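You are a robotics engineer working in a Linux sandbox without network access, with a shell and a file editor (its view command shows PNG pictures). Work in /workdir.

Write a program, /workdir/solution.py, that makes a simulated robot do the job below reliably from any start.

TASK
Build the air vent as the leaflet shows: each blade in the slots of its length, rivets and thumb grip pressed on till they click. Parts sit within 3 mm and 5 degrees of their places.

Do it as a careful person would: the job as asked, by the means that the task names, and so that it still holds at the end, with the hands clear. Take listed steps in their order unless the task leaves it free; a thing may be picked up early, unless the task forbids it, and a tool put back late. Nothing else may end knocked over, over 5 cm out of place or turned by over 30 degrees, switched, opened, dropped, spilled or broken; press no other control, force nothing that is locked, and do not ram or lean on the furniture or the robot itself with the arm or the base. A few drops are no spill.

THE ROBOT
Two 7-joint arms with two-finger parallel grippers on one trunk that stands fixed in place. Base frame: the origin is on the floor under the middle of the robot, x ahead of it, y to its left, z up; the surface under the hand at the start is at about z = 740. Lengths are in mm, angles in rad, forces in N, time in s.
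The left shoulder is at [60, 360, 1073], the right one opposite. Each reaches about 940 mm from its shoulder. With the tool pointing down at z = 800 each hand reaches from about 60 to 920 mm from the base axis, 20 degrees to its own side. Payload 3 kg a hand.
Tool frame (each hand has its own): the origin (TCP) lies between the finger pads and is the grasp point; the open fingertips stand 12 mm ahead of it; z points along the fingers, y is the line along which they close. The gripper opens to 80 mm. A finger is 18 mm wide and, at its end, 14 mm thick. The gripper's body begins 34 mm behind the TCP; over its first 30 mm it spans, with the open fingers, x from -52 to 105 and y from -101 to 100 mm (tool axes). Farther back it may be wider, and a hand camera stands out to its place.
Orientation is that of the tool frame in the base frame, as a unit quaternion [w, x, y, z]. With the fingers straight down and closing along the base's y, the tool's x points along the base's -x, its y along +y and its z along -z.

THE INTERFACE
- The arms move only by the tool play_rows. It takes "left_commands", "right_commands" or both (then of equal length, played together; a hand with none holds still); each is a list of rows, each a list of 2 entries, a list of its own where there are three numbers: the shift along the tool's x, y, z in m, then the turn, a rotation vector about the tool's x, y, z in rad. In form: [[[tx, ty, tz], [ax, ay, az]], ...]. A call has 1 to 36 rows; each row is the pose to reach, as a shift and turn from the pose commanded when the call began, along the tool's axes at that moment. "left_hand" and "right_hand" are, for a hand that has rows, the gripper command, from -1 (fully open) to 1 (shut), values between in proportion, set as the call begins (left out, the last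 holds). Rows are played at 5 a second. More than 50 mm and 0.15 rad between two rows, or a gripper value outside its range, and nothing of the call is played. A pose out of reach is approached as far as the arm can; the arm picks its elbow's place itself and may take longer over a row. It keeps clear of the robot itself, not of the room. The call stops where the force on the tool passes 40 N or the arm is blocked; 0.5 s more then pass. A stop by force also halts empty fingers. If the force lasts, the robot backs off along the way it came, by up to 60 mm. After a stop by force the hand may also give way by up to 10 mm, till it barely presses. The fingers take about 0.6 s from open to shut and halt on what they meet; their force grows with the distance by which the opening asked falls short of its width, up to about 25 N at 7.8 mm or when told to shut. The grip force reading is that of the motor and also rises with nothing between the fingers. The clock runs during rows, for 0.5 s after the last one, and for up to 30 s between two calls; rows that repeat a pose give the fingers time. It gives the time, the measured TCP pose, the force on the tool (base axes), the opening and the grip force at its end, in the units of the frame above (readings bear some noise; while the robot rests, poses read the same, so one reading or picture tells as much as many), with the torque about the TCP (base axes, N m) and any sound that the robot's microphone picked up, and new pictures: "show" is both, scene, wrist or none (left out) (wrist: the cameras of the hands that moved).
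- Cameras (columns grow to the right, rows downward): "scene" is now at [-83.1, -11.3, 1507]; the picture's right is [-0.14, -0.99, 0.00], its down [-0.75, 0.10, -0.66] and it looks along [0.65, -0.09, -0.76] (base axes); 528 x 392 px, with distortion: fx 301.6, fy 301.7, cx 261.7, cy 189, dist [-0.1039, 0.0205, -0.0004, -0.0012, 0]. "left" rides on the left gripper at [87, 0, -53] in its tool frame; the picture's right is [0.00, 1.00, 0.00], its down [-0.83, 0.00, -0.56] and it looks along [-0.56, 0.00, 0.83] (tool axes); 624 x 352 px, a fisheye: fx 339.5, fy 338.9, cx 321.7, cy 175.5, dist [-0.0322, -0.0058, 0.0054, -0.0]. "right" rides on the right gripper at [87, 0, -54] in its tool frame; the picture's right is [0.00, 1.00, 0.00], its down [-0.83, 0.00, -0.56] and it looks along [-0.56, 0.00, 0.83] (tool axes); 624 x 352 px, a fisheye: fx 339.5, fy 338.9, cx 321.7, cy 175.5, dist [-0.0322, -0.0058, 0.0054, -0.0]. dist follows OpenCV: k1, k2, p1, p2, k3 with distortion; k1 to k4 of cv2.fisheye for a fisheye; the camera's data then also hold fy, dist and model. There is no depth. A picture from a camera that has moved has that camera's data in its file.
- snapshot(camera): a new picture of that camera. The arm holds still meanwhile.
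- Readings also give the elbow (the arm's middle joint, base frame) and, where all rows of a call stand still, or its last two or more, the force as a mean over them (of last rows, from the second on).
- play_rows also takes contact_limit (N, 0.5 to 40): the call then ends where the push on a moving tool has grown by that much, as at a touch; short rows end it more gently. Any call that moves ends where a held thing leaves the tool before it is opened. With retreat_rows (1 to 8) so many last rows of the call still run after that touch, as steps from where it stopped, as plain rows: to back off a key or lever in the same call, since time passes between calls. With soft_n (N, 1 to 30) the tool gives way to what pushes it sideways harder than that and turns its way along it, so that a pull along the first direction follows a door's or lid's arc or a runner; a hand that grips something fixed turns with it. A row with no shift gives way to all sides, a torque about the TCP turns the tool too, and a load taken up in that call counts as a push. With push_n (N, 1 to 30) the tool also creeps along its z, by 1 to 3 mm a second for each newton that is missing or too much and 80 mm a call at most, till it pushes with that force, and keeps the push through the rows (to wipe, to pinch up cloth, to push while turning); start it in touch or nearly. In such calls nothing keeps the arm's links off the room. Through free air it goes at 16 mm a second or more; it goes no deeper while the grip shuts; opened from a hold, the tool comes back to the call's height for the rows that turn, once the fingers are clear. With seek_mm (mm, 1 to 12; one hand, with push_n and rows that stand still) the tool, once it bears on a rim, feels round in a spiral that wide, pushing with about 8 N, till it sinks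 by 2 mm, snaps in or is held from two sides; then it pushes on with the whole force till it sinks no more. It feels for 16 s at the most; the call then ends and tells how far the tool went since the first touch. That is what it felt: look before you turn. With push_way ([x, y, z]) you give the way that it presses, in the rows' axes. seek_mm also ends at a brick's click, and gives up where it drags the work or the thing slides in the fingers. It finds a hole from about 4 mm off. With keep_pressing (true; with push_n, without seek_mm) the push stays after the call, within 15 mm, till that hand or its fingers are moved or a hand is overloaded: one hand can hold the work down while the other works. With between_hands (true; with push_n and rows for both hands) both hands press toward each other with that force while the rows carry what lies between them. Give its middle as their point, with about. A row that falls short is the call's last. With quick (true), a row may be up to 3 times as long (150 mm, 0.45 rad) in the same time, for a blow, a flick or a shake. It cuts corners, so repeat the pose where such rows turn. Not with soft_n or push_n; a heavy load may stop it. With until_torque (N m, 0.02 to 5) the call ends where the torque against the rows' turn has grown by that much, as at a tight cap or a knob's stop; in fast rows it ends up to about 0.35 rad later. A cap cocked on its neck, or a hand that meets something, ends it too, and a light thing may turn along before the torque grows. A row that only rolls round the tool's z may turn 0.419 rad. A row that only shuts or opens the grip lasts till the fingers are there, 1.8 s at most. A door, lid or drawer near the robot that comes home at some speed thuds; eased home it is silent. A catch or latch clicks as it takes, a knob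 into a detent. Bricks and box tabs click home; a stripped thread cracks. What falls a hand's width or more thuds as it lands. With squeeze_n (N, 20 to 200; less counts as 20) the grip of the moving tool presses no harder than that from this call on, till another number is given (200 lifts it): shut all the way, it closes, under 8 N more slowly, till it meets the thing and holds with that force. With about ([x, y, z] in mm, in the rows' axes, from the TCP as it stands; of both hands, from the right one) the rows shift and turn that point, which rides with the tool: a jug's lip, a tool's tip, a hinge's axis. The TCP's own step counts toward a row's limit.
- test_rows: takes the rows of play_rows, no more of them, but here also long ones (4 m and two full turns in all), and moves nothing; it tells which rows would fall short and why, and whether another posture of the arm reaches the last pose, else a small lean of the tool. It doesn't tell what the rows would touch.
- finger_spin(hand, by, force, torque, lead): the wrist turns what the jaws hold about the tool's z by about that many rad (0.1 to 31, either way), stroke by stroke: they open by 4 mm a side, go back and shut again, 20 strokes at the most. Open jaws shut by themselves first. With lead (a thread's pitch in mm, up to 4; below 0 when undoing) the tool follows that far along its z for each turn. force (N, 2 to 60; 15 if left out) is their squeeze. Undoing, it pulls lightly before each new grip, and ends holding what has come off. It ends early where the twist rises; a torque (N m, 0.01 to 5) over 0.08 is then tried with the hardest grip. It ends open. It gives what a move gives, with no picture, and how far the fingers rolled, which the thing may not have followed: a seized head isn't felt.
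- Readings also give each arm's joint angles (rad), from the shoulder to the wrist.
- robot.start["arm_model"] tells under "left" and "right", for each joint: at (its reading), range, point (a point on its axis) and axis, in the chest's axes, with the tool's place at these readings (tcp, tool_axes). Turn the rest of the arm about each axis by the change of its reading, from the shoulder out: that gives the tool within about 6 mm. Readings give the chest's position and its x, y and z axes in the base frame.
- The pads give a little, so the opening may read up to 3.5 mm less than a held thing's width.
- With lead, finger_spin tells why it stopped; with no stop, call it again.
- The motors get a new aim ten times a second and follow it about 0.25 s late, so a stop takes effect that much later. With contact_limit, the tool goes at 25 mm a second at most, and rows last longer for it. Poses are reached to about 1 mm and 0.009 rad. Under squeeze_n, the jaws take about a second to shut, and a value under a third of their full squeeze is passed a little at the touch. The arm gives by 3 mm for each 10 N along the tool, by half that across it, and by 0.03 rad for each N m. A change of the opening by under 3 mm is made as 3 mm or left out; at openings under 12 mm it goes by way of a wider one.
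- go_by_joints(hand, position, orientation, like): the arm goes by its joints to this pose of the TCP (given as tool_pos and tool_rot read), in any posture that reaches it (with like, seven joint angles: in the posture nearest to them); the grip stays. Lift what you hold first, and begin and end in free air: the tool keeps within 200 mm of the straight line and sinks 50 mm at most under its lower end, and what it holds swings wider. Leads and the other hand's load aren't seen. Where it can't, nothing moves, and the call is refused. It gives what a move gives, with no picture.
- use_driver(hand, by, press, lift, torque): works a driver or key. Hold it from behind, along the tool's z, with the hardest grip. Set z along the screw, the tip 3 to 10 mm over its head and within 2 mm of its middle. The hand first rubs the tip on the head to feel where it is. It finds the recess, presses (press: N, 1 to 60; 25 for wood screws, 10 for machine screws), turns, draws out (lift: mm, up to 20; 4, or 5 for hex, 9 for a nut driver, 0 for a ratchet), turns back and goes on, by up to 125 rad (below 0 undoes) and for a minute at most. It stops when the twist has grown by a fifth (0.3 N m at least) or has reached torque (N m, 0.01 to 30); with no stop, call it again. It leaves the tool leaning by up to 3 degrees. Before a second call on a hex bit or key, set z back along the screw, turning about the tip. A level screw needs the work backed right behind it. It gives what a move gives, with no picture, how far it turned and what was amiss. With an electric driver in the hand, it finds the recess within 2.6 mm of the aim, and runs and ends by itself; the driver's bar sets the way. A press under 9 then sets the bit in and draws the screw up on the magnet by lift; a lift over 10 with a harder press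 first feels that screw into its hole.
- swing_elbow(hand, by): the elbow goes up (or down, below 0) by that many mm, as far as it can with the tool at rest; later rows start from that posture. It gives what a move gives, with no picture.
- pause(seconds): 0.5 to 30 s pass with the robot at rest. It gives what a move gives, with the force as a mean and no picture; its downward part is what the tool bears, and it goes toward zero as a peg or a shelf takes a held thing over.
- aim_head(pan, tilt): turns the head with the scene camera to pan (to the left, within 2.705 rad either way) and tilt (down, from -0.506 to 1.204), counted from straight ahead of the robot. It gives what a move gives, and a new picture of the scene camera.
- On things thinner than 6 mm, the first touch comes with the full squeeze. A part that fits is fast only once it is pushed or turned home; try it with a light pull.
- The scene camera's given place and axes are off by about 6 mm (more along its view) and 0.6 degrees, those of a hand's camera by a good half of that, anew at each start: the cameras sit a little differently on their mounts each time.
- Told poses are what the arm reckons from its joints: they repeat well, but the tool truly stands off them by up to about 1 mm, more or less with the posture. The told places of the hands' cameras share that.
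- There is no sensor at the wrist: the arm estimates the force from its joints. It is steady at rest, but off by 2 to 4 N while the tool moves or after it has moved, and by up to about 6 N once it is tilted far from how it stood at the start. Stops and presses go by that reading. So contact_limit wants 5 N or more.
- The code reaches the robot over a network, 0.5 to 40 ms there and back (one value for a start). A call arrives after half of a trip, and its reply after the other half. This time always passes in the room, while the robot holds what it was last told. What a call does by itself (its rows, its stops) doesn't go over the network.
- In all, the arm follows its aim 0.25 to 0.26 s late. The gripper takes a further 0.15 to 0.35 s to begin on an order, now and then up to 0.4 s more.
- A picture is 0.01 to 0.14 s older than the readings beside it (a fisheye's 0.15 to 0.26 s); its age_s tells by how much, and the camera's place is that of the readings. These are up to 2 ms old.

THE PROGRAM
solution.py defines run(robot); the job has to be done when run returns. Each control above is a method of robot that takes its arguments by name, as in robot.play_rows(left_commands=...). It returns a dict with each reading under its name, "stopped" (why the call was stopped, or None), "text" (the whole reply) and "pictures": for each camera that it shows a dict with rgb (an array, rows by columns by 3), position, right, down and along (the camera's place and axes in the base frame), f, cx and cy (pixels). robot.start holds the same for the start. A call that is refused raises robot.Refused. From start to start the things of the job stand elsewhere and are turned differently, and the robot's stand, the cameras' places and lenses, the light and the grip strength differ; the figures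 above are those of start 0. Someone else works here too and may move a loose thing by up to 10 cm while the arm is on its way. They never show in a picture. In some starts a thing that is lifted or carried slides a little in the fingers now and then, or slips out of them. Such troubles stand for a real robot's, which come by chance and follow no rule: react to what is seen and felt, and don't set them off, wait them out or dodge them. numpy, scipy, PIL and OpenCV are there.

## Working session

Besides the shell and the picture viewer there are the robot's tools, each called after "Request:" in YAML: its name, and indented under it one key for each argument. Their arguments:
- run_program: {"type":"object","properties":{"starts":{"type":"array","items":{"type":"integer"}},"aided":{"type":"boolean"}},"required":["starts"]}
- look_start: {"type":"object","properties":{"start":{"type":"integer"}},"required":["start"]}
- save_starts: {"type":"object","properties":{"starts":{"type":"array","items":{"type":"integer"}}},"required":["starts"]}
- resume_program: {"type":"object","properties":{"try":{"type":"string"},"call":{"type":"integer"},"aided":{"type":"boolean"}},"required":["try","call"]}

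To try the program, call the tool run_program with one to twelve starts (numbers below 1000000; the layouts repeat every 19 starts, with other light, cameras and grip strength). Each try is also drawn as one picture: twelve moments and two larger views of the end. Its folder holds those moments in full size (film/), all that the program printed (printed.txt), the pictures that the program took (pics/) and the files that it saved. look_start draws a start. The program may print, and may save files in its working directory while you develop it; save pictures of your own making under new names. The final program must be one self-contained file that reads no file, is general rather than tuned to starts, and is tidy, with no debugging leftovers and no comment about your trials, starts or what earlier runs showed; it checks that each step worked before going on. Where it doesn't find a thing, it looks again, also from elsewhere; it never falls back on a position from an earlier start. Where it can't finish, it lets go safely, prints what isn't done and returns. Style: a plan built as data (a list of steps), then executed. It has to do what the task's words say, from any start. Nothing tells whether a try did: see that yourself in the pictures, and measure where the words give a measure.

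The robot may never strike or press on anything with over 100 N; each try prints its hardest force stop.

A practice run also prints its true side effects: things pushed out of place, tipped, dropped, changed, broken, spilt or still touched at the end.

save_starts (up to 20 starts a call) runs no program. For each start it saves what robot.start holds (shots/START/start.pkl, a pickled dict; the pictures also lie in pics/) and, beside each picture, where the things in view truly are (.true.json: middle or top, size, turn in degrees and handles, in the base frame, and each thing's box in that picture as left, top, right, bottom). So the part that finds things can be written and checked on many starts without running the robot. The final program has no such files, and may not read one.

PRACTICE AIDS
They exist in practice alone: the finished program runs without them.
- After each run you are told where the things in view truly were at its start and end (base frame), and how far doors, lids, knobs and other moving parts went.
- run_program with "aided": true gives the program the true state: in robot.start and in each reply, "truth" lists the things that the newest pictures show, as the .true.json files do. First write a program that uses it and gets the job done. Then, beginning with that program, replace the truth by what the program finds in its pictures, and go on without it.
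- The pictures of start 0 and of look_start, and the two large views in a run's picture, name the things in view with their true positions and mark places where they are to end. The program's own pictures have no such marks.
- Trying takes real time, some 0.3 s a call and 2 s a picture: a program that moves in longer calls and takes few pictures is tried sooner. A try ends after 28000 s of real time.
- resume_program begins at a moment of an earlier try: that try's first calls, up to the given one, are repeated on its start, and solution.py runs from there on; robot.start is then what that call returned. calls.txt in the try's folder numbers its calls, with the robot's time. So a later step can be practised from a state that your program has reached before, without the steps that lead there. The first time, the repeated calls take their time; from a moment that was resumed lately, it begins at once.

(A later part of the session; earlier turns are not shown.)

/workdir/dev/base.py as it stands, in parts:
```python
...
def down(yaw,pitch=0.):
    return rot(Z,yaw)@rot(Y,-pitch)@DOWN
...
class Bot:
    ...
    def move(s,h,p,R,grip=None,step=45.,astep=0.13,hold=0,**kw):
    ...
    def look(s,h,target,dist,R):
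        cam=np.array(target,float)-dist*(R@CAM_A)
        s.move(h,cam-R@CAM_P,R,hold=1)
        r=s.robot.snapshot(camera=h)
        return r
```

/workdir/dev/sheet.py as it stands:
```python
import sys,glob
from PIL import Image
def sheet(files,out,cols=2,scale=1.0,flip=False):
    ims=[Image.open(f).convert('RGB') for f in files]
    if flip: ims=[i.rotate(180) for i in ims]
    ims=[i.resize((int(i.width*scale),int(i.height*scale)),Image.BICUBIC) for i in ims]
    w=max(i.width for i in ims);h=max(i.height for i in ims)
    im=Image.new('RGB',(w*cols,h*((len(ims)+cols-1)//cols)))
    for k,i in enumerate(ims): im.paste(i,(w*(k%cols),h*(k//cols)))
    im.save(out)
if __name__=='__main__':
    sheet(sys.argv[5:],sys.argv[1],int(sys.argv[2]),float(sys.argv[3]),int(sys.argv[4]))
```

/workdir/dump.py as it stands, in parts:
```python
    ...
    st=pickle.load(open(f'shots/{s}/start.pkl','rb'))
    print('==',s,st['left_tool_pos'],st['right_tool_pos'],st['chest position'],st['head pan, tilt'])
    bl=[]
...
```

View /workdir/pics/a.png

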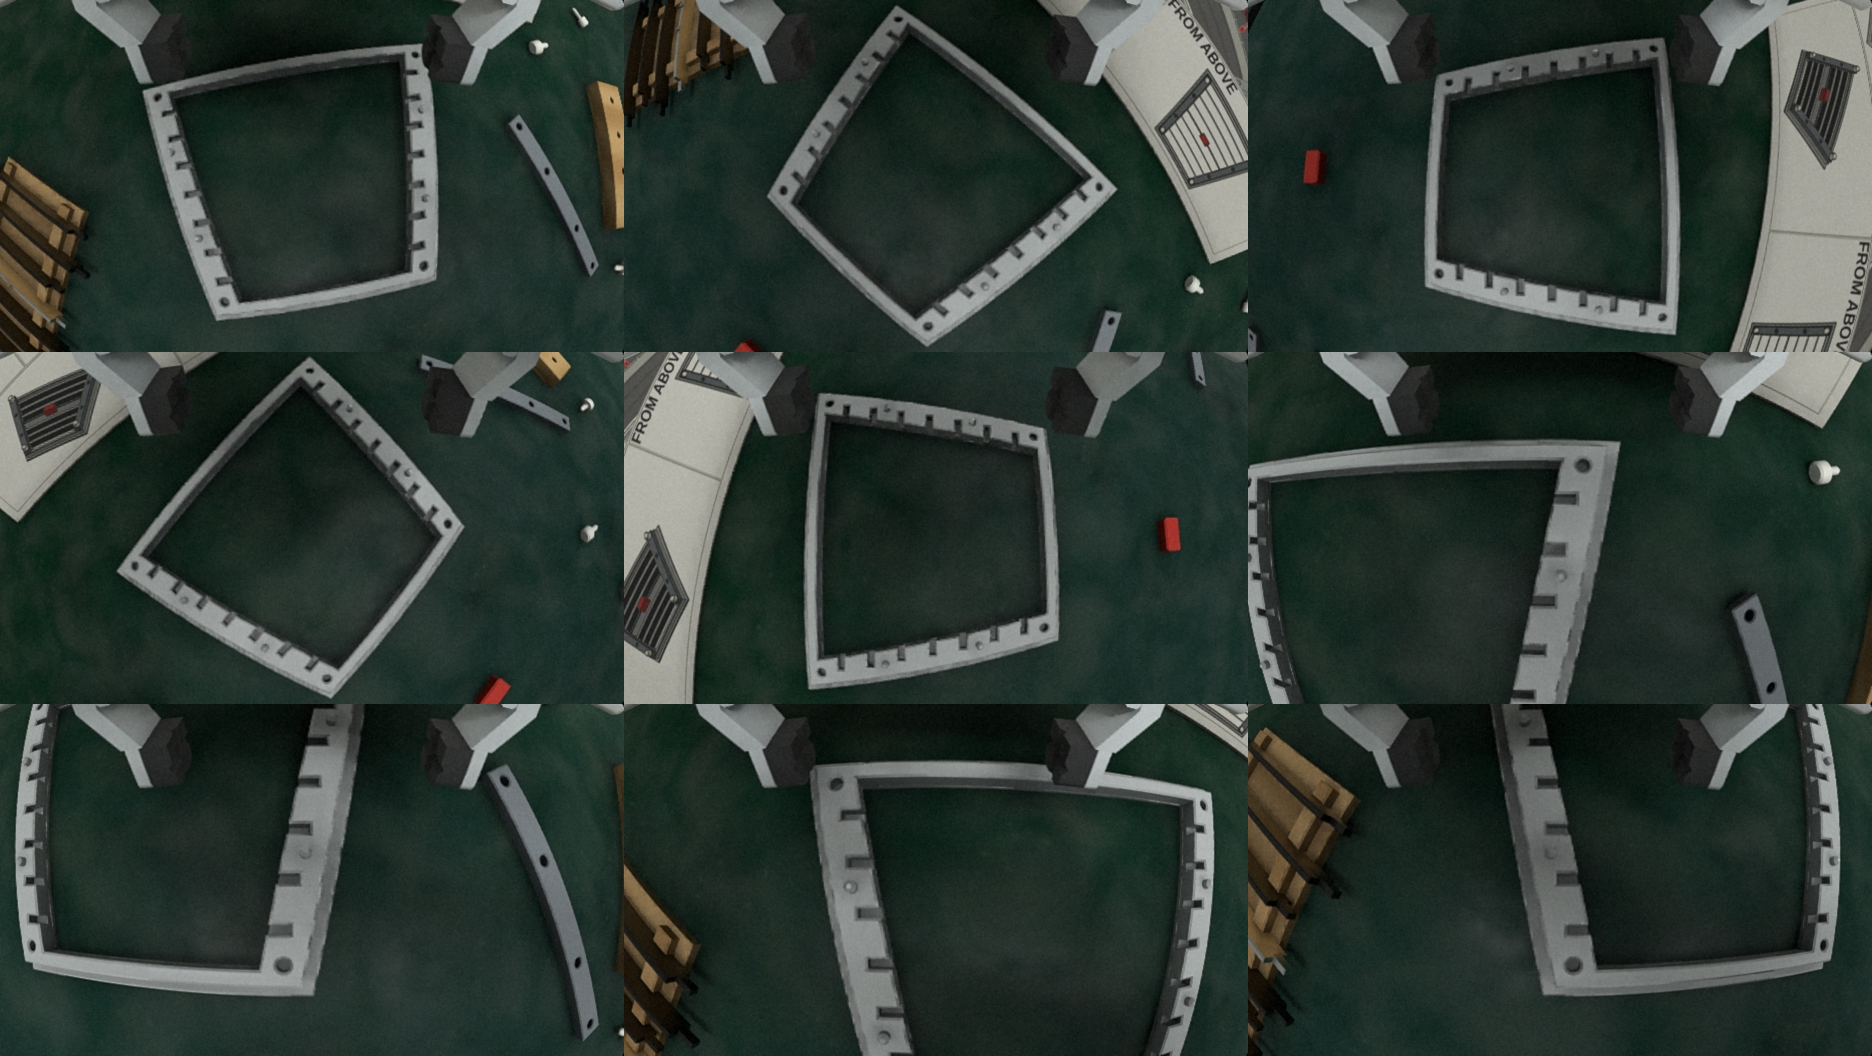

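View /workdir/pics/b.png

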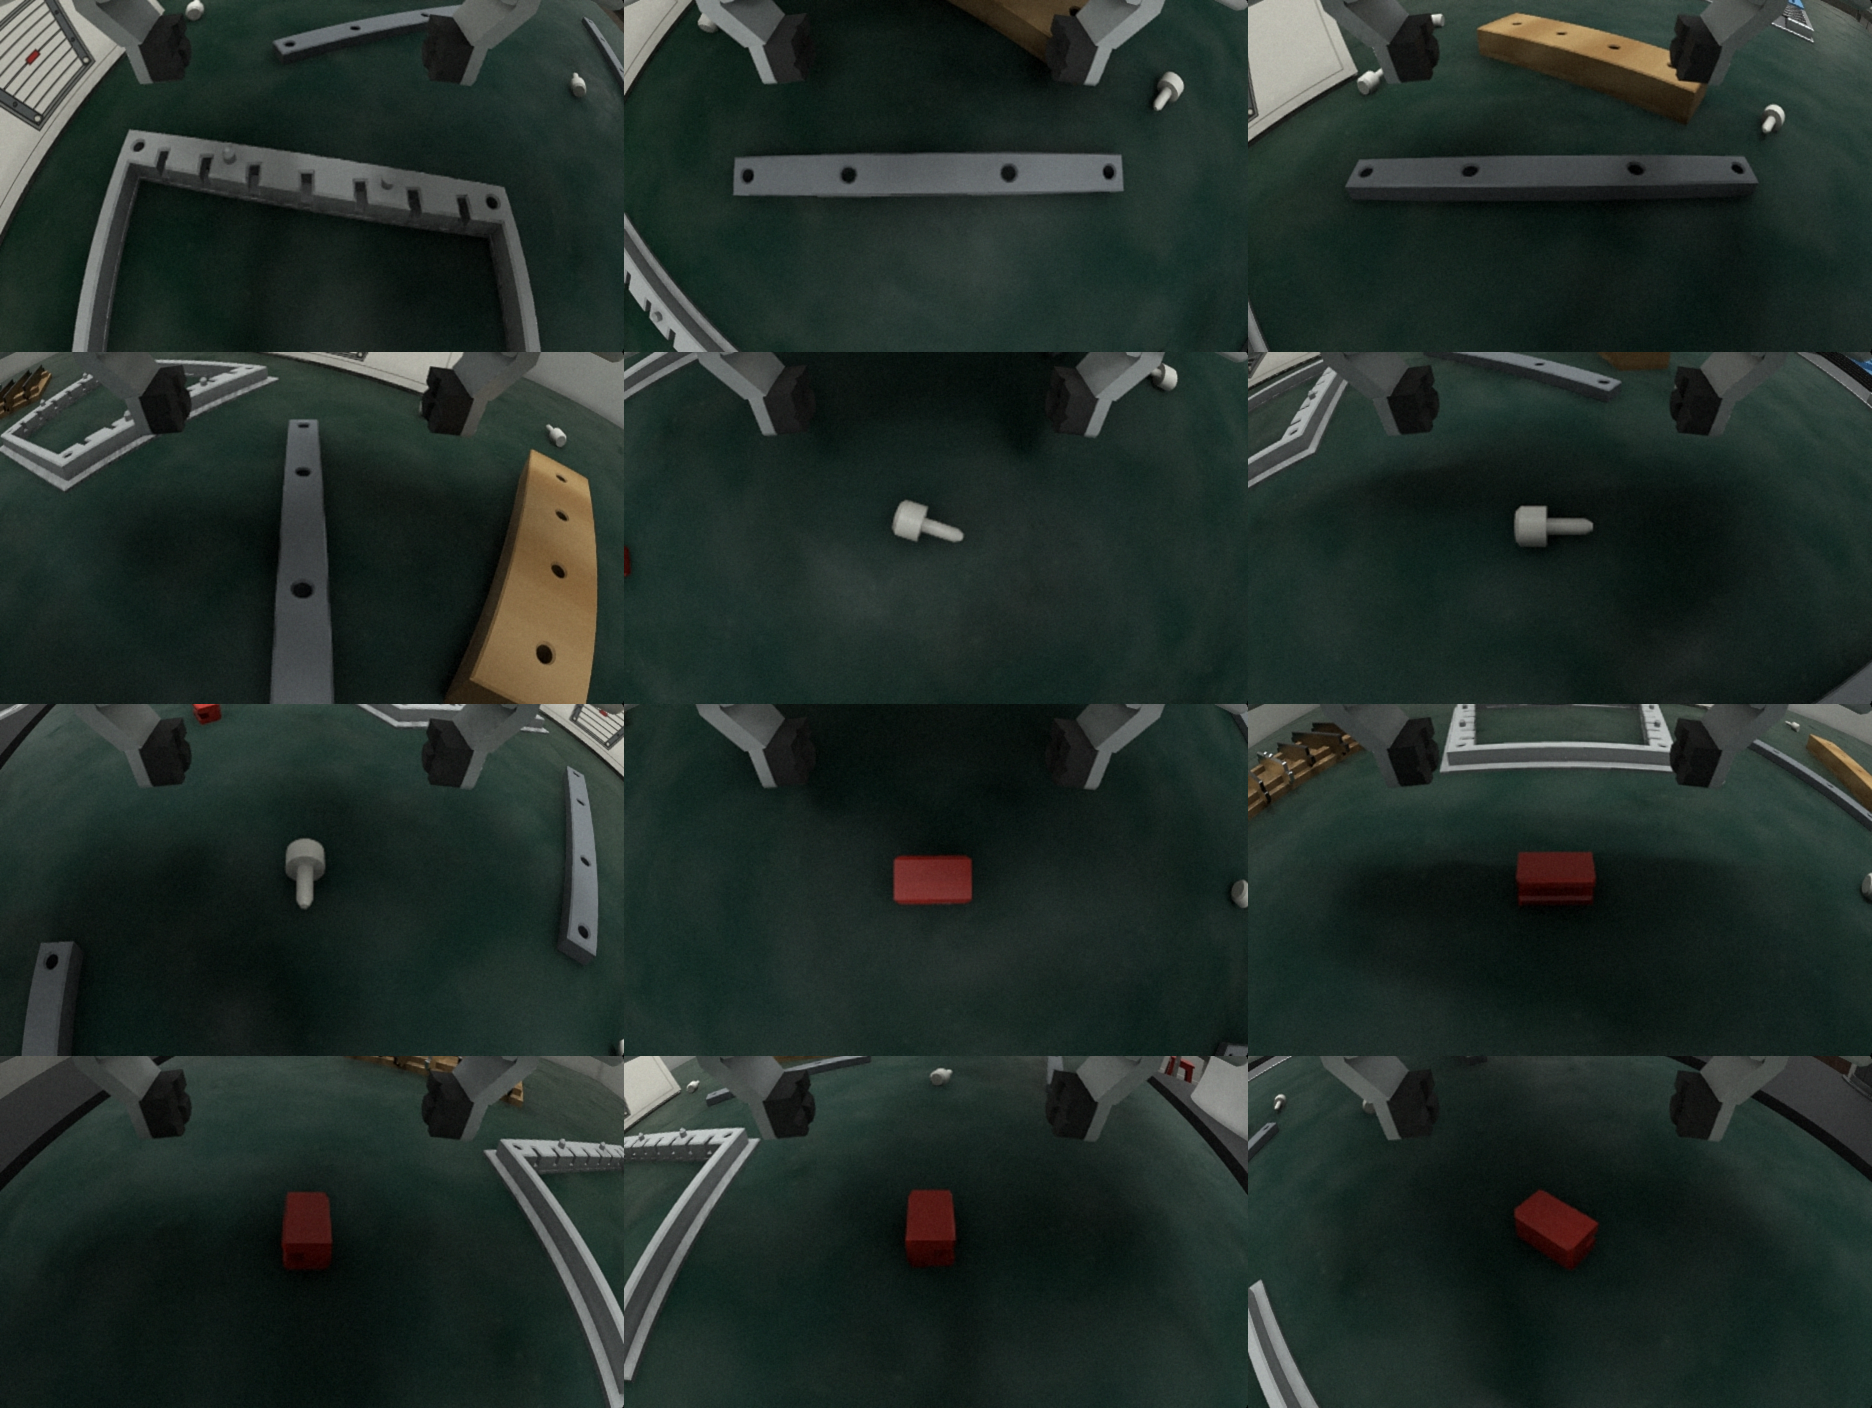

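```bash
cd /workdir; cat > dev/vis.py <<'E'
import numpy as np, cv2, json, glob
from PIL import Image
from scipy.spatial.transform import Rotation as Rot
def load(f):
    d=json.load(open(f[:-4]+'.json')); d['rgb']=np.array(Image.open(f).convert('RGB')); return d
class Cam:
    def __init__(s,d,dp=(0,0,0),dw=(0,0,0)):
        s.rgb=d['rgb']; R=np.array([d['right'],d['down'],d['along']],float).T
        u,_,vt=np.linalg.svd(R); R=u@vt
        s.p=np.array(d['position'],float)+R@np.array(dp,float); s.R=R@Rot.from_rotvec(dw).as_matrix()
        s.fx,s.fy,s.cx,s.cy=d['f'],d['fy'],d['cx'],d['cy']; s.k=np.array(d['dist']); s.fish=d['model']=='fisheye'
    def proj(s,P):
        q=(np.asarray(P,float)-s.p)@s.R
        x,y,z=q[...,0],q[...,1],q[...,2]
        r=np.hypot(x,y)+1e-12; t=np.arctan2(r,z); t2=t*t
        td=t*(1+t2*(s.k[0]+t2*(s.k[1]+t2*(s.k[2]+t2*s.k[3]))))
        return np.stack([s.fx*td*x/r+s.cx,s.fy*td*y/r+s.cy],-1)
    def ray(s,uv):
        uv=np.asarray(uv,float); a=(uv[...,0]-s.cx)/s.fx; b=(uv[...,1]-s.cy)/s.fy
        td=np.hypot(a,b)+1e-12; t=td.copy()
        for _ in range(8):
            t2=t*t; t=td/(1+t2*(s.k[0]+t2*(s.k[1]+t2*(s.k[2]+t2*s.k[3]))))
        return np.stack([np.sin(t)*a/td,np.sin(t)*b/td,np.cos(t)],-1)@s.R.T
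    def hit(s,uv,z):
        d=s.ray(uv); return s.p+d*((z-s.p[2])/d[...,2])[...,None]
    def plane(s,o,ex,ey,xr,yr,res,img=None):
        xs=np.arange(xr[0],xr[1]+1e-9,res); ys=np.arange(yr[1],yr[0]-1e-9,-res)
        P=np.array(o,float)+xs[None,:,None]*np.array(ex)+ys[:,None,None]*np.array(ey)
        uv=s.proj(P).astype(np.float32)
        return cv2.remap(s.rgb if img is None else img,uv[...,0],uv[...,1],cv2.INTER_CUBIC)
def grid(im,xr,yr,res,step=5):
    im=im.copy(); o=im.copy()
    for x in np.arange(np.ceil(xr[0]/step)*step,xr[1],step):
        c=int(round((x-xr[0])/res)); cv2.line(im,(c,0),(c,im.shape[0]),(255,255,0) if x%(2*step)==0 else (0,255,255),1)
    for y in np.arange(np.ceil(yr[0]/step)*step,yr[1],step):
        c=int(round((yr[1]-y)/res)); cv2.line(im,(0,c),(im.shape[1],c),(255,255,0) if y%(2*step)==0 else (0,255,255),1)
    im=cv2.addWeighted(im,0.25,o,0.75,0)
    for x in np.arange(np.ceil(xr[0]/step/2)*step*2,xr[1],step*2):
        cv2.putText(im,'%g'%x,(int((x-xr[0])/res)+2,12),0,0.4,(255,255,0))
    for y in np.arange(np.ceil(yr[0]/step/2)*step*2,yr[1],step*2):
        cv2.putText(im,'%g'%y,(2,int((yr[1]-y)/res)-2),0,0.4,(255,255,0))
    return im
def save(im,f): Image.fromarray(im).save(f)
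def tile(ims,cols):
    h=max(i.shape[0] for i in ims);w=max(i.shape[1] for i in ims)
    o=np.zeros((h*((len(ims)+cols-1)//cols),w*cols,3),np.uint8)
    for k,i in enumerate(ims):
        if i.ndim==2: i=np.dstack([i]*3)
        o[h*(k//cols):h*(k//cols)+i.shape[0],w*(k%cols):w*(k%cols)+i.shape[1]]=i
    return o
E
cat > dev/t1.py <<'E'
import sys; sys.path.insert(0,'/workdir/dev')
from vis import *
fs=sorted(glob.glob('runs/004_start0/pics/*right.png'))[1:]
ims=[]
for i in (16,17,18,19,20,14):
    im=load(fs[i])['rgb'][::-1,::-1]
    c=im[125:225,255:365].astype(float)
    if i!=14:
        c=c[...,0]; c=np.clip(c/np.percentile(c,98),0,1)**0.8*255
    ims.append(cv2.resize(c.astype(np.uint8),None,fx=4.5,fy=4.5,interpolation=cv2.INTER_CUBIC))
save(tile(ims,3),'pics/a.png')
E
python3 dev/t1.py
```

```text
(no output)
```

View /workdir/pics/a.png

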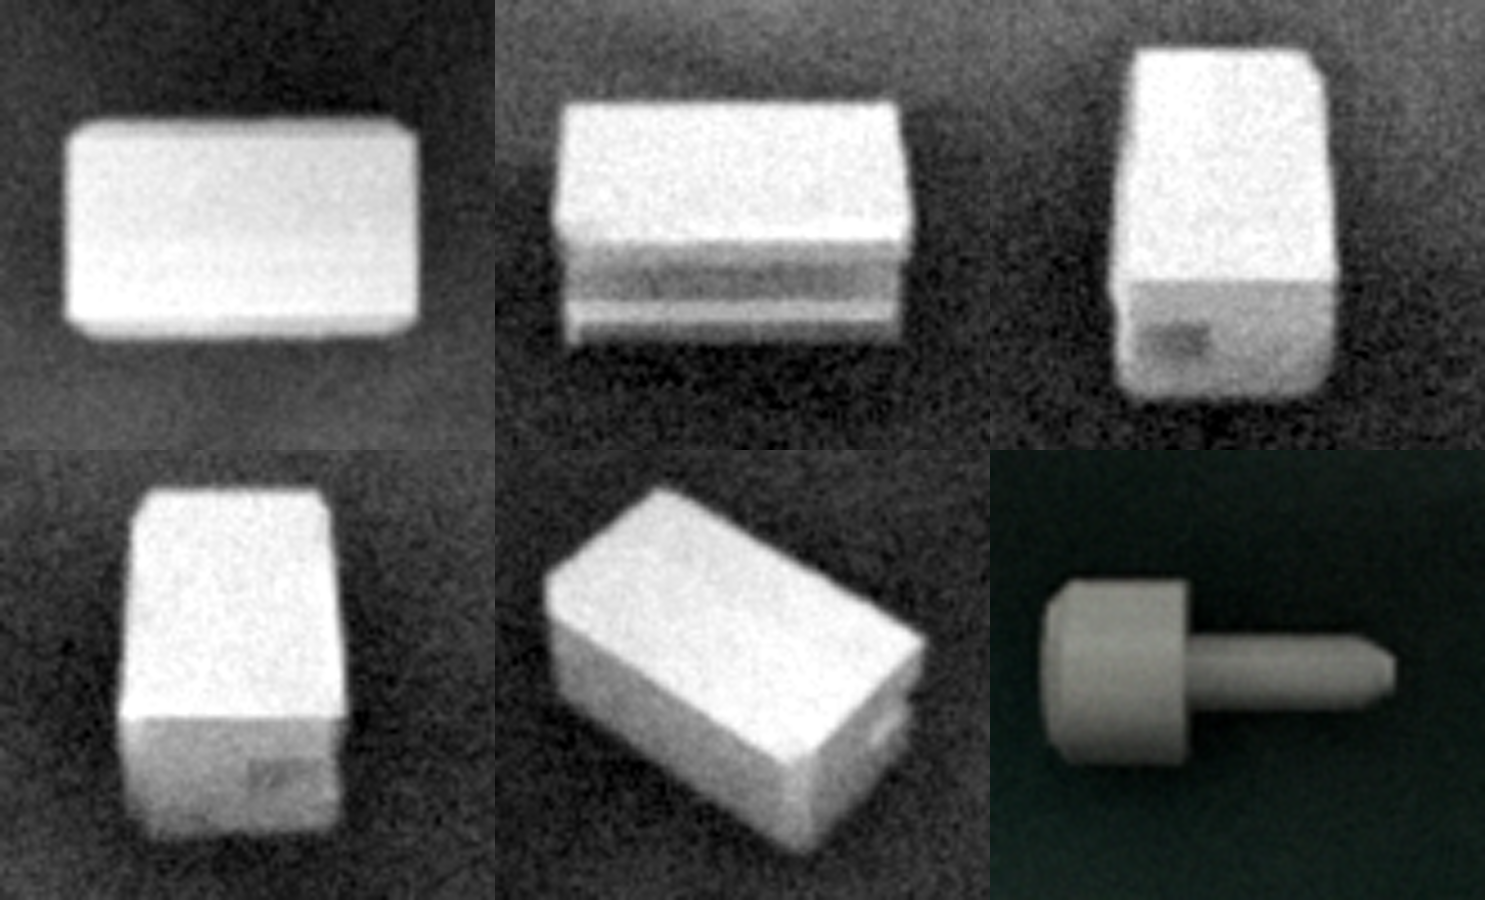

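```bash
cd /workdir; cat > dev/t2.py <<'E'
import sys; sys.path.insert(0,'/workdir/dev')
from vis import *
from scipy.optimize import least_squares
fs=sorted(glob.glob('runs/004_start0/pics/*right.png'))[1:]
D=[load(f) for f in fs[:10]]
a=np.radians(-80); ex=np.array([np.cos(a),np.sin(a),0]); ey=np.array([-np.sin(a),np.cos(a),0])
xr=(-120,120);yr=(-95,95)
im=Cam(D[0]).plane([598,-62,756],ex,ey,xr,yr,0.16)
save(grid(im,xr,yr,0.16),'pics/a.png')
E
python3 dev/t2.py
```

```text
(no output)
```

View /workdir/pics/a.png

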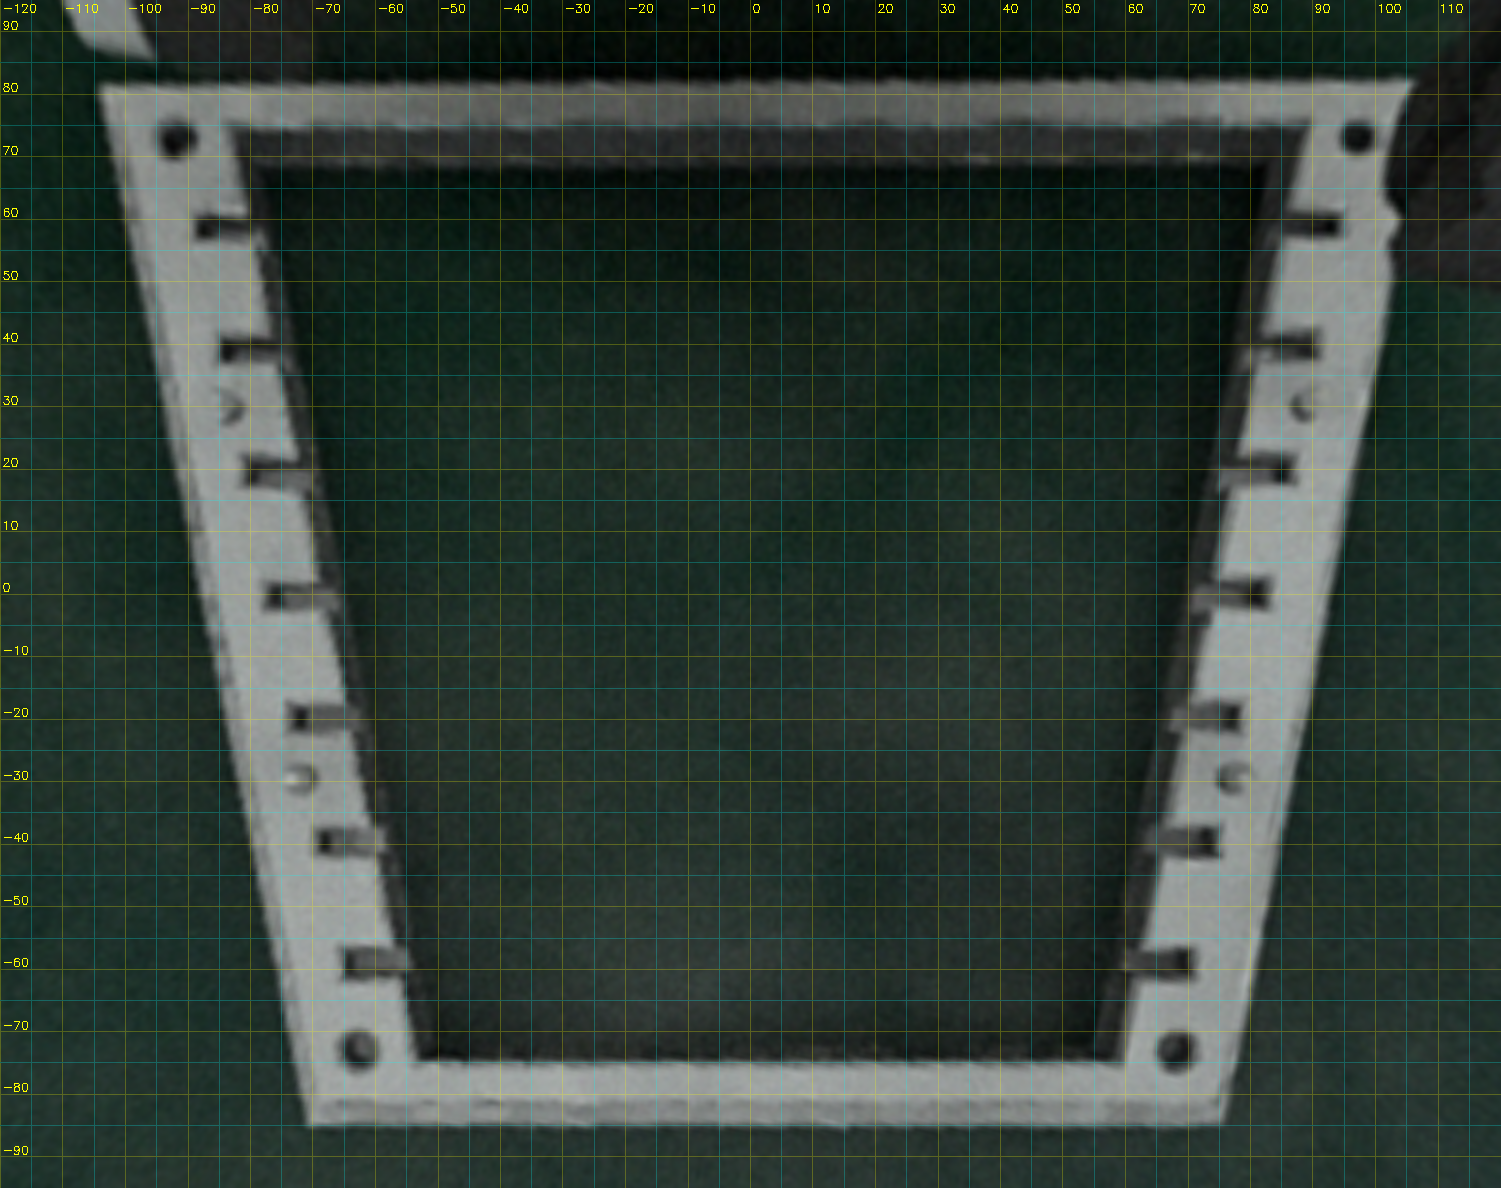

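```bash
cd /workdir; cat dev/base.py > solution.py; cat >> solution.py <<'E'
def run(robot):
    b=Bot(robot)
    b.move('right',[500,-150,880],down(0),grip=0.5)
    b.move('left',[500,200,1000],down(-0.7))
    b.move('left',[500,150,900],down(-1.57,0.6))
    for z,d in ((910,300),(890,200)):
        b.look('left',[490,-150,z],d,down(-1.57,0.97))
    b.move('right',[500,-150,880],down(0),grip=1,hold=5)
    b.look('left',[500,-150,870],135,down(-1.57,0.97))
    b.look('left',[500,-150,900],260,down(-1.57,0.97))
    b.move('right',[500,-150,880],down(-1.57),grip=0.5,hold=3)
    b.look('left',[500,-150,900],260,down(-1.57,0.97))
    b.look('left',[500,-150,880],150,down(-1.57,0.97))
    b.move('right',[500,-150,880],down(-1.57),grip=1,hold=5)
    robot.snapshot(camera='left')
    robot.snapshot(camera='right')
    b.move('right',[500,-200,850],down(0),grip=0.5,hold=3)
    print(b.r['text'])
    # small steps
    for k in range(6):
        r=robot.play_rows(right_commands=[[[0.0003,0,0],[0,0,0]]]); print(r['right_tool_pos'],r['right_tool_rot'])
    for k in range(6):
        r=robot.play_rows(right_commands=[[[0,0.0003,0],[0,0,0]]]); print(r['right_tool_pos'],r['right_tool_rot'])
    for k in range(6):
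        r=robot.play_rows(right_commands=[[[0,0,0],[0,0,0.002]]]); print(r['right_tool_pos'],r['right_tool_rot'])
    for k in range(3):
        r=robot.play_rows(right_commands=[[[0,0,0],[0,0,0.]]]*4); print(r['right_tool_pos'],r['right_tool_rot'])
    for g in (0.6,0.7,0.8,0.85,0.9,0.95,1,0.9,0.8,0.7):
        r=robot.play_rows(right_commands=[[[0,0,0],[0,0,0.]]],right_hand=g); print(g,r['right_width'],r['right_gripper_force'],r['time_s'])
E
```

```text
(no output)
```

Request:
run_program:
  starts: [0]

```text
start 0: the program ran to its end; ended at 50 s after 52 calls; force stops 3, the hardest at 56 N; side effects: none; picture: runs/005_start0/film.png
truly, at the start (base frame, mm): vent frame middle [598.0, -62.0, 750.0], turned -80.0 degrees; black vent blade middle [530.0, 190.0, 758.0], turned -112.0 degrees; black vent blade middle [458.0, 219.0, 758.0], turned -112.0 degrees; black vent blade middle [579.0, 170.0, 758.0], turned -112.0 degrees; silver vent blade middle [506.0, 199.0, 760.0], turned -112.0 degrees; black vent blade middle [434.0, 229.0, 758.0], turned -112.0 degrees; black vent blade middle [555.0, 180.0, 758.0], turned -112.0 degrees; black vent blade middle [482.0, 209.0, 758.0], turned -112.0 degrees; keeper rail middle [324.0, -350.0, 744.0], turned 171.0 degrees; keeper rail middle [578.0, -278.0, 744.0], turned 126.0 degrees; push rivet middle [781.0, -373.0, 746.0], turned 31.0 degrees; push rivet middle [506.0, -379.0, 746.0], turned 79.0 degrees; push rivet middle [722.0, -284.0, 746.0], turned -70.0 degrees; push rivet middle [427.0, -264.0, 746.0], turned -108.0 degrees; red thumb grip middle [407.0, -90.0, 746.0], turned 100.0 degrees; blade rack middle [506.0, 199.0, 748.0], turned -112.0 degrees
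truly, at the end (base frame, mm): vent frame middle [598.0, -62.0, 750.0], turned -80.0 degrees; black vent blade middle [530.0, 190.0, 758.0], turned -112.0 degrees; black vent blade middle [458.0, 219.0, 758.0], turned -112.0 degrees; black vent blade middle [579.0, 170.0, 758.0], turned -112.0 degrees; silver vent blade middle [506.0, 199.0, 760.0], turned -112.0 degrees; black vent blade middle [434.0, 229.0, 758.0], turned -112.0 degrees; black vent blade middle [555.0, 180.0, 758.0], turned -112.0 degrees; black vent blade middle [482.0, 209.0, 758.0], turned -112.0 degrees; keeper rail middle [324.0, -350.0, 744.0], turned 171.0 degrees; keeper rail middle [578.0, -278.0, 744.0], turned 126.0 degrees; push rivet middle [781.0, -373.0, 746.0], turned 31.0 degrees; push rivet middle [506.0, -379.0, 746.0], turned 79.0 degrees; push rivet middle [722.0, -284.0, 746.0], turned -70.0 degrees; push rivet middle [427.0, -264.0, 746.0], turned -108.0 degrees; red thumb grip middle [407.0, -90.0, 746.0], turned 100.0 degrees; rivet stand middle [620.0, -370.0, 750.0], turned -90.0 degrees
 passed its limit at 49 N (the readings are from after the stop) (hand on the other arm); the commanded pose is now the measured one F [1.5, -0.5, -0.1] w 20.0 t 21.4
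time_s: 21.4
left_tool_pos: [487.9, -94.2, 922.5]
left_tool_rot: [0.333, 0.62, 0.628, -0.331]
left_ft_force: [-0.5, 0.1, 1.1]
left_torque: [-0.03, 0.16, -0.14]
left_width: 80.0
left_gripper_force: 0.1
left_joint angles: [0.557, 0.346, 0.173, 2.147, 1.698, 0.632, -2.335]
left_elbow: [208.1, 251.0, 1343.0]
right_tool_pos: [509.6, -170.7, 871.0]
right_tool_rot: [-0.014, 0.483, 0.875, -0.023]
right_ft_force: [1.5, -0.5, -0.1]
right_torque: [0.19, 0.2, 0.04]
right_width: 20.0
right_gripper_force: 0.1
right_joint angles: [0.274, 0.192, 0.122, 2.403, -0.054, 0.6, 1.449]
right_elbow: [193.0, -312.1, 1366.9]
right joints allow a turn about the tool's z of: [0.698, -5.76]
chest position: [-0.1, 0.1, 1073.1]
chest axes: [[1.0, 0.0, 0.0001], [0.0, 1.0, 0.0001], [-0.0001, -0.0001, 1.0]]
head pan, tilt: [-0.14, 0.857]
stops so far: 3, the hardest at 56 N
stopped in row 7 (right hand): the force on the tool passed its limit at 49 N (the readings are from after the stop) (hand on the other arm); the commanded pose is now the measured one
[509.9, -170.3, 871.0] [-0.011, 0.475, 0.88, -0.018]
[509.9, -170.3, 871.0] [-0.011, 0.475, 0.88, -0.018]
[509.9, -170.3, 871.0] [-0.011, 0.475, 0.88, -0.018]
[509.3, -169.4, 871.0] [-0.012, 0.475, 0.88, -0.018]
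[509.3, -169.5, 870.9] [-0.012, 0.476, 0.879, -0.018]
[509.3, -169.5, 870.9] [-0.012, 0.476, 0.879, -0.018]
[509.5, -168.4, 871.0] [-0.011, 0.475, 0.88, -0.018]
[509.5, -168.4, 871.0] [-0.011, 0.475, 0.88, -0.018]
[509.5, -168.4, 871.0] [-0.011, 0.475, 0.88, -0.018]
[509.5, -168.4, 871.0] [-0.011, 0.475, 0.88, -0.018]
[510.6, -168.6, 871.1] [-0.011, 0.475, 0.88, -0.018]
[510.5, -167.7, 870.8] [-0.011, 0.475, 0.88, -0.018]
[510.5, -167.8, 870.7] [-0.011, 0.475, 0.88, -0.018]
[510.5, -167.8, 870.8] [-0.011, 0.475, 0.88, -0.018]
[510.5, -167.8, 870.7] [-0.011, 0.475, 0.88, -0.018]
[510.5, -167.8, 870.7] [-0.011, 0.475, 0.88, -0.018]
[510.5, -167.8, 870.7] [-0.011, 0.479, 0.878, -0.018]
[510.5, -167.8, 870.7] [-0.011, 0.479, 0.878, -0.018]
[510.5, -167.8, 870.7] [-0.011, 0.479, 0.878, -0.018]
[510.5, -167.8, 870.7] [-0.011, 0.479, 0.878, -0.018]
[510.5, -167.8, 870.7] [-0.011, 0.479, 0.878, -0.018]
0.6 16.0 0.0 39.7
0.7 12.0 0.1 40.9
0.8 8.0 0.0 42.0
0.85 5.8 0.1 43.2
0.9 5.8 0.0 44.0
0.95 10.5 0.0 45.2
1 0.0 19.5 46.0
0.9 4.0 0.1 47.1
0.8 8.0 0.1 48.3
0.7 12.0 0.1 49.6
```

```bash
cd /workdir; head -14 runs/005_start0/printed.txt | cut -c1-250;  python3 dev/sheet.py pics/a.png 3 1.0 1 $(ls runs/005_start0/pics/*left.png | tail -n +2| head -6)
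```

```text
right -> [ 500 -150  880] err [-0.1  0.2 -0.8] [-0.004  0.006 -0.002] stop None F [0.9, -0.5, 0.5] w 19.5 t 1.5
left -> [ 500  200 1000] err [0.3 0.7 0.1] [-0.007  -0.0017 -0.0049] stop None F [-1.0, -0.4, 1.7] w 80.0 t 3.3
left -> [500 150 900] err [-0.5  0.4 -0.5] [0.0057 0.0017 0.0046] stop None F [-0.6, -1.0, 2.0] w 80.0 t 5.5
left -> [489.8  56.7 952.3] err [ 0.46 -0.27  0.75] [ 0.0035 -0.0038  0.0012] stop None F [-0.4, 0.1, 0.6] w 80.0 t 6.8
left -> [489.9 -43.3 932.1] err [-0.42  0.02 -0.77] [-0.0028  0.0076 -0.0016] stop None F [-0.6, 0.6, 1.0] w 80.0 t 8.3
right -> [ 500 -150  880] err [-0.1  0.2 -0.4] [-0.002 -0.006  0.   ] stop None F [0.7, 0.3, 0.1] w 0.0 t 10.1
left -> [ 500.  -108.3  911.9] err [ 2.73 27.92 11.41] [-0.0414 -0.0154  0.0217] stop stopped in row 3 (right hand): the force on the tool passed its limit at 56 N (the readings are from after the stop) (hand on the other arm); the commanded pose is 
left -> [499.9  16.7 942.2] err [0.53 0.63 1.46] [ 0.0098 -0.0012 -0.0001] stop None F [-1.1, 0.3, -0.2] w 80.0 t 12.6
right -> [ 500 -150  880] err [-0.1  0.1 -0.1] [ 0.0057 -0.0028  0.002 ] stop None F [-0.2, 0.2, 0.1] w 20.0 t 16.1
left -> [499.9  16.7 942.2] err [ 0.43 -0.17  0.26] [ 0.0022  0.     -0.0008] stop None F [-2.0, 0.5, 0.7] w 80.0 t 17.1
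left -> [500.  -93.3 921.9] err [ 3.75 13.02  2.57] [-0.0028  0.0014  0.0049] stop None F [-3.2, 31.0, 9.9] w 80.0 t 18.5
right -> [ 500 -150  880] err [ 1.6 -7.8 -3.8] [ 0.0255  0.0085 -0.0121] stop stopped in row 2 (left hand): the force on the tool passed its limit at 45 N (the readings are from after the stop) (hand on the other arm); the commanded pose is now the m
right -> [ 500 -200  850] err [ 9.6 29.3 21. ] [-0.048   0.0292 -1.0085] stop stopped in row 7 (right hand): the force on the tool passed its limit at 49 N (the readings are from after the stop) (hand on the other arm); the commanded pose is now the 
time_s: 21.4
```

View /workdir/pics/a.png

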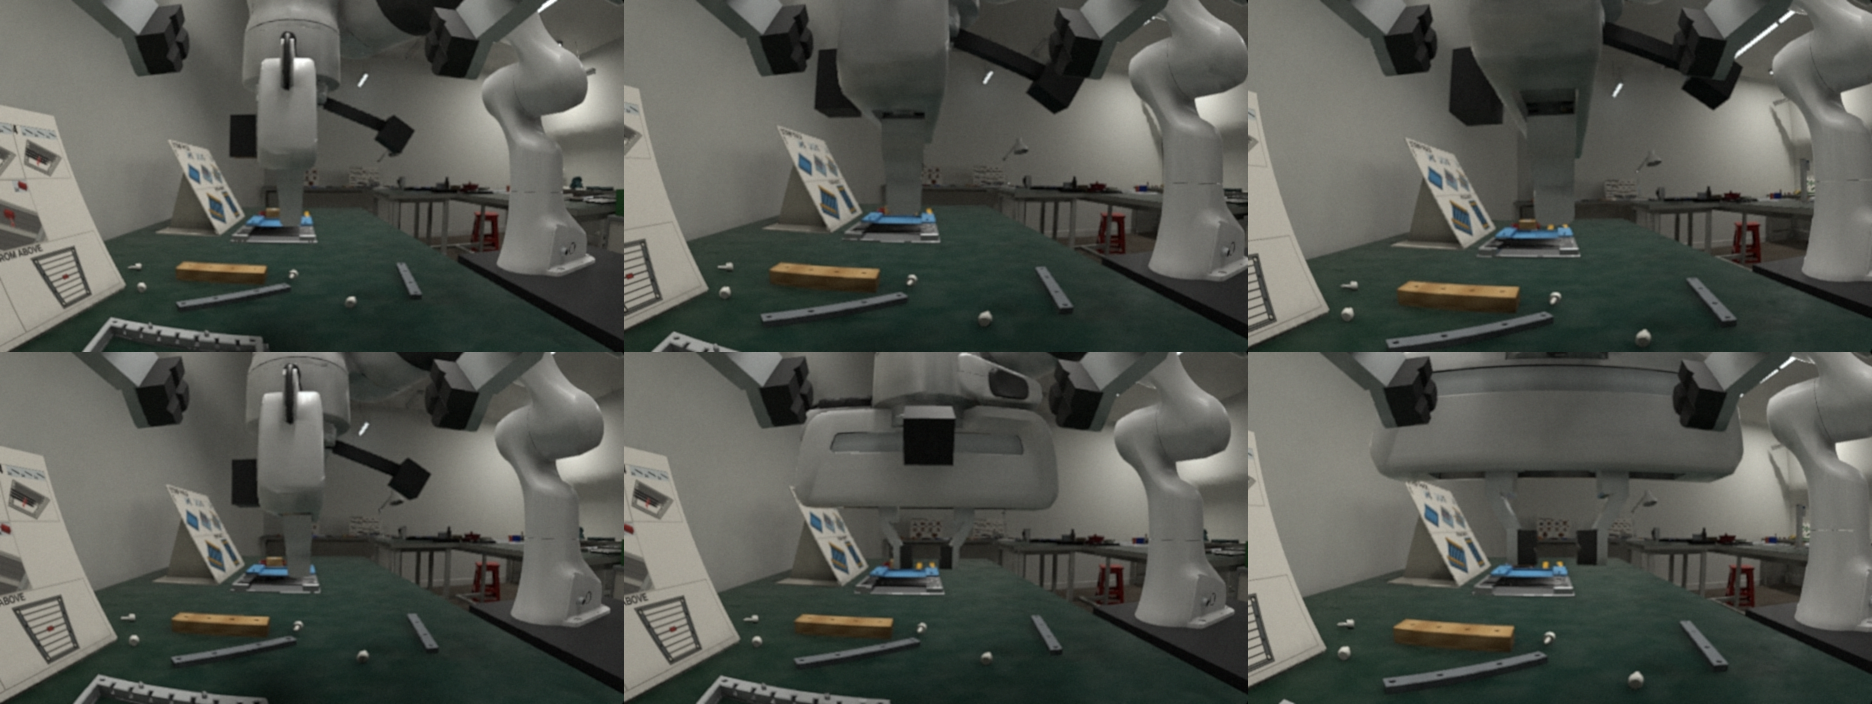

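```bash
cd /workdir; cat > dev/t3.py <<'E'
import sys; sys.path.insert(0,'/workdir/dev')
from vis import *
fs=sorted(glob.glob('runs/005_start0/pics/*left.png'))[1:]
D=[load(f) for f in fs]
g=lambda im:(255*(im/255.)**0.6).astype(np.uint8)
xr=(-70,130);yr=(-20,170)
a=grid(g(Cam(D[0]).plane([500,-150,879.3],[-1,0,0],[0,0,1],xr,yr,0.25)),xr,yr,0.25)
xr=(-50,50);yr=(-25,50)
b=grid(g(Cam(D[5]).plane([500,-141,880],[-1,0,0],[0,0,1],xr,yr,0.14)),xr,yr,0.14)
save(tile([a,b],2),'pics/a.png')
E
python3 dev/t3.py
```

```text
(no output)
```

View /workdir/pics/a.png

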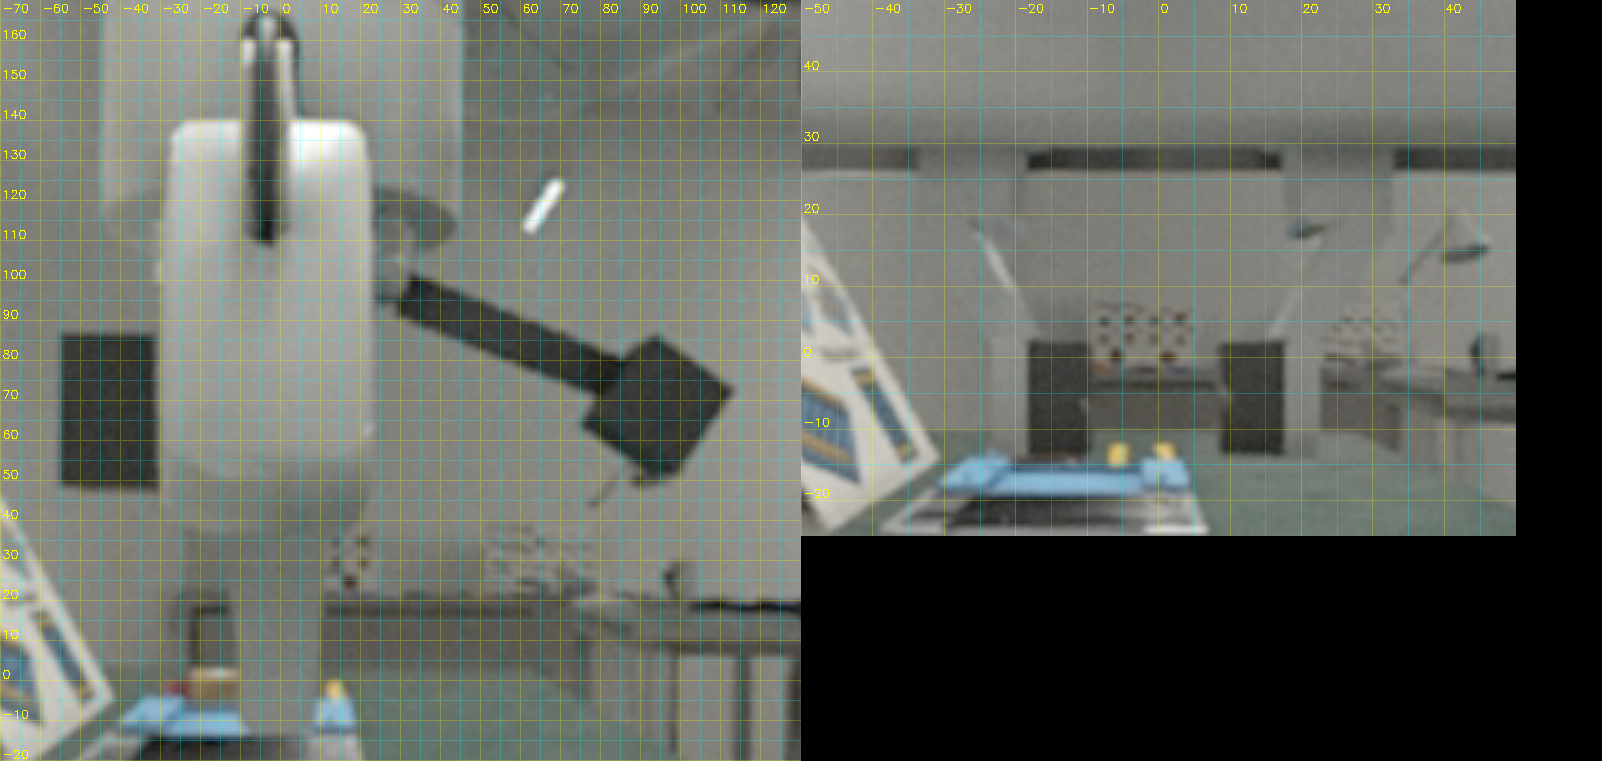

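```bash
cd /workdir; cat > dev/base.py <<'E'
import numpy as np, cv2, time, os, sys, pickle
from scipy.spatial.transform import Rotation as Rot
np.set_printoptions(suppress=True,linewidth=200)
def quat_R(q): return Rot.from_quat([q[1],q[2],q[3],q[0]]).as_matrix()
def R_quat(R):
    x,y,z,w=Rot.from_matrix(R).as_quat(); return [float(w),float(x),float(y),float(z)]
def rot(axis,a): return Rot.from_rotvec(np.array(axis,float)*a).as_matrix()
X,Y,Z=np.eye(3)
DOWN=np.diag([-1.,1.,-1.])
def down(yaw,pitch=0.):
    return rot(Z,yaw)@rot(Y,-pitch)@DOWN
CAM_P=np.array([87.,0,-53.5]); CAM_A=np.array([-0.563,0,0.8264])
class Bot:
    def __init__(s,robot):
        s.robot=robot; s.r=robot.start
        s.cmd={h:s.pose(h) for h in('left','right')}
    def pose(s,h): return np.array(s.r[h+'_tool_pos']),quat_R(s.r[h+'_tool_rot'])
    def path(s,h,poses,grip=None,quiet=False,**kw):
        p0,R0=s.cmd[h]
        rows=[[(R0.T@(np.array(p)-p0)/1000).tolist(),Rot.from_matrix(R0.T@R).as_rotvec().tolist()] for p,R in poses]
        a={h+'_commands':rows}
        if grip is not None: a[h+'_hand']=grip
        s.r=s.robot.play_rows(**a,**kw)
        p,R=poses[-1]; s.cmd[h]=(np.array(p,float),R)
        p1,R1=s.pose(h)
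        if not quiet: print(h,np.round(p,1),'err',np.round(p1-p,2),np.round(Rot.from_matrix(R1@R.T).as_rotvec()*1000,0),'F',s.r[h+'_ft_force'],'w',s.r[h+'_width'],'t',s.r['time_s'])
        extra=s.r['text'].split('head pan, tilt')[1].split('\n')[1:]
        if extra: print('    ',extra)
        if s.r['stopped'] or 'commanded pose is now' in s.r['text']: s.cmd[h]=s.pose(h)
        return s.r
    def move(s,h,p,R,grip=None,step=45.,astep=0.13,hold=0,**kw):
        p0,R0=s.cmd[h]
        d=np.array(p,float)-p0; w=Rot.from_matrix(R0.T@R).as_rotvec()
        n=max(1,int(np.ceil(max(np.linalg.norm(d)/step,np.linalg.norm(w)/astep))))
        poses=[(p0+d*(i+1)/n,R0@Rot.from_rotvec(w*(i+1)/n).as_matrix()) for i in range(n)]
        return s.path(h,poses+[poses[-1]]*hold,grip,**kw)
    def look(s,h,target,dist,R):
        cam=np.array(target,float)-dist*(R@CAM_A)
        s.move(h,cam-R@CAM_P,R,hold=1)
        r=s.robot.snapshot(camera=h)
        return r
E
cat dev/base.py > solution.py; cat >> solution.py <<'E'
def run(robot):
    b=Bot(robot); h='left'
    rng=np.random.default_rng(0)
    b.move('right',[450,-400,1050],down(0))
    for k in range(5):
        p=np.array([500,100,880])+rng.uniform(-60,60,3); R=down(rng.uniform(-1,.5))
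        b.move(h,p,R)
        b.move(h,p,R,hold=3)
        print(' down 10, 5/row'); b.move(h,p-10*Z,R,step=5)
        print(' down 10, 1/row'); b.move(h,p-20*Z,R,step=1)
        print(' up 3'); b.move(h,p-17*Z,R)
        print(' turn .03'); b.move(h,p-17*Z,rot(Z,0.03)@R)
        print(' back'); b.move(h,p-20*Z,R)
    for k in range(12):
        b.move(h,p-20*Z+X*0.25*(k+1),R)
    for k in range(12):
        b.move(h,p-20*Z+X*3,rot(Z,0.002*(k+1))@R)
E
```

```text
(no output)
```

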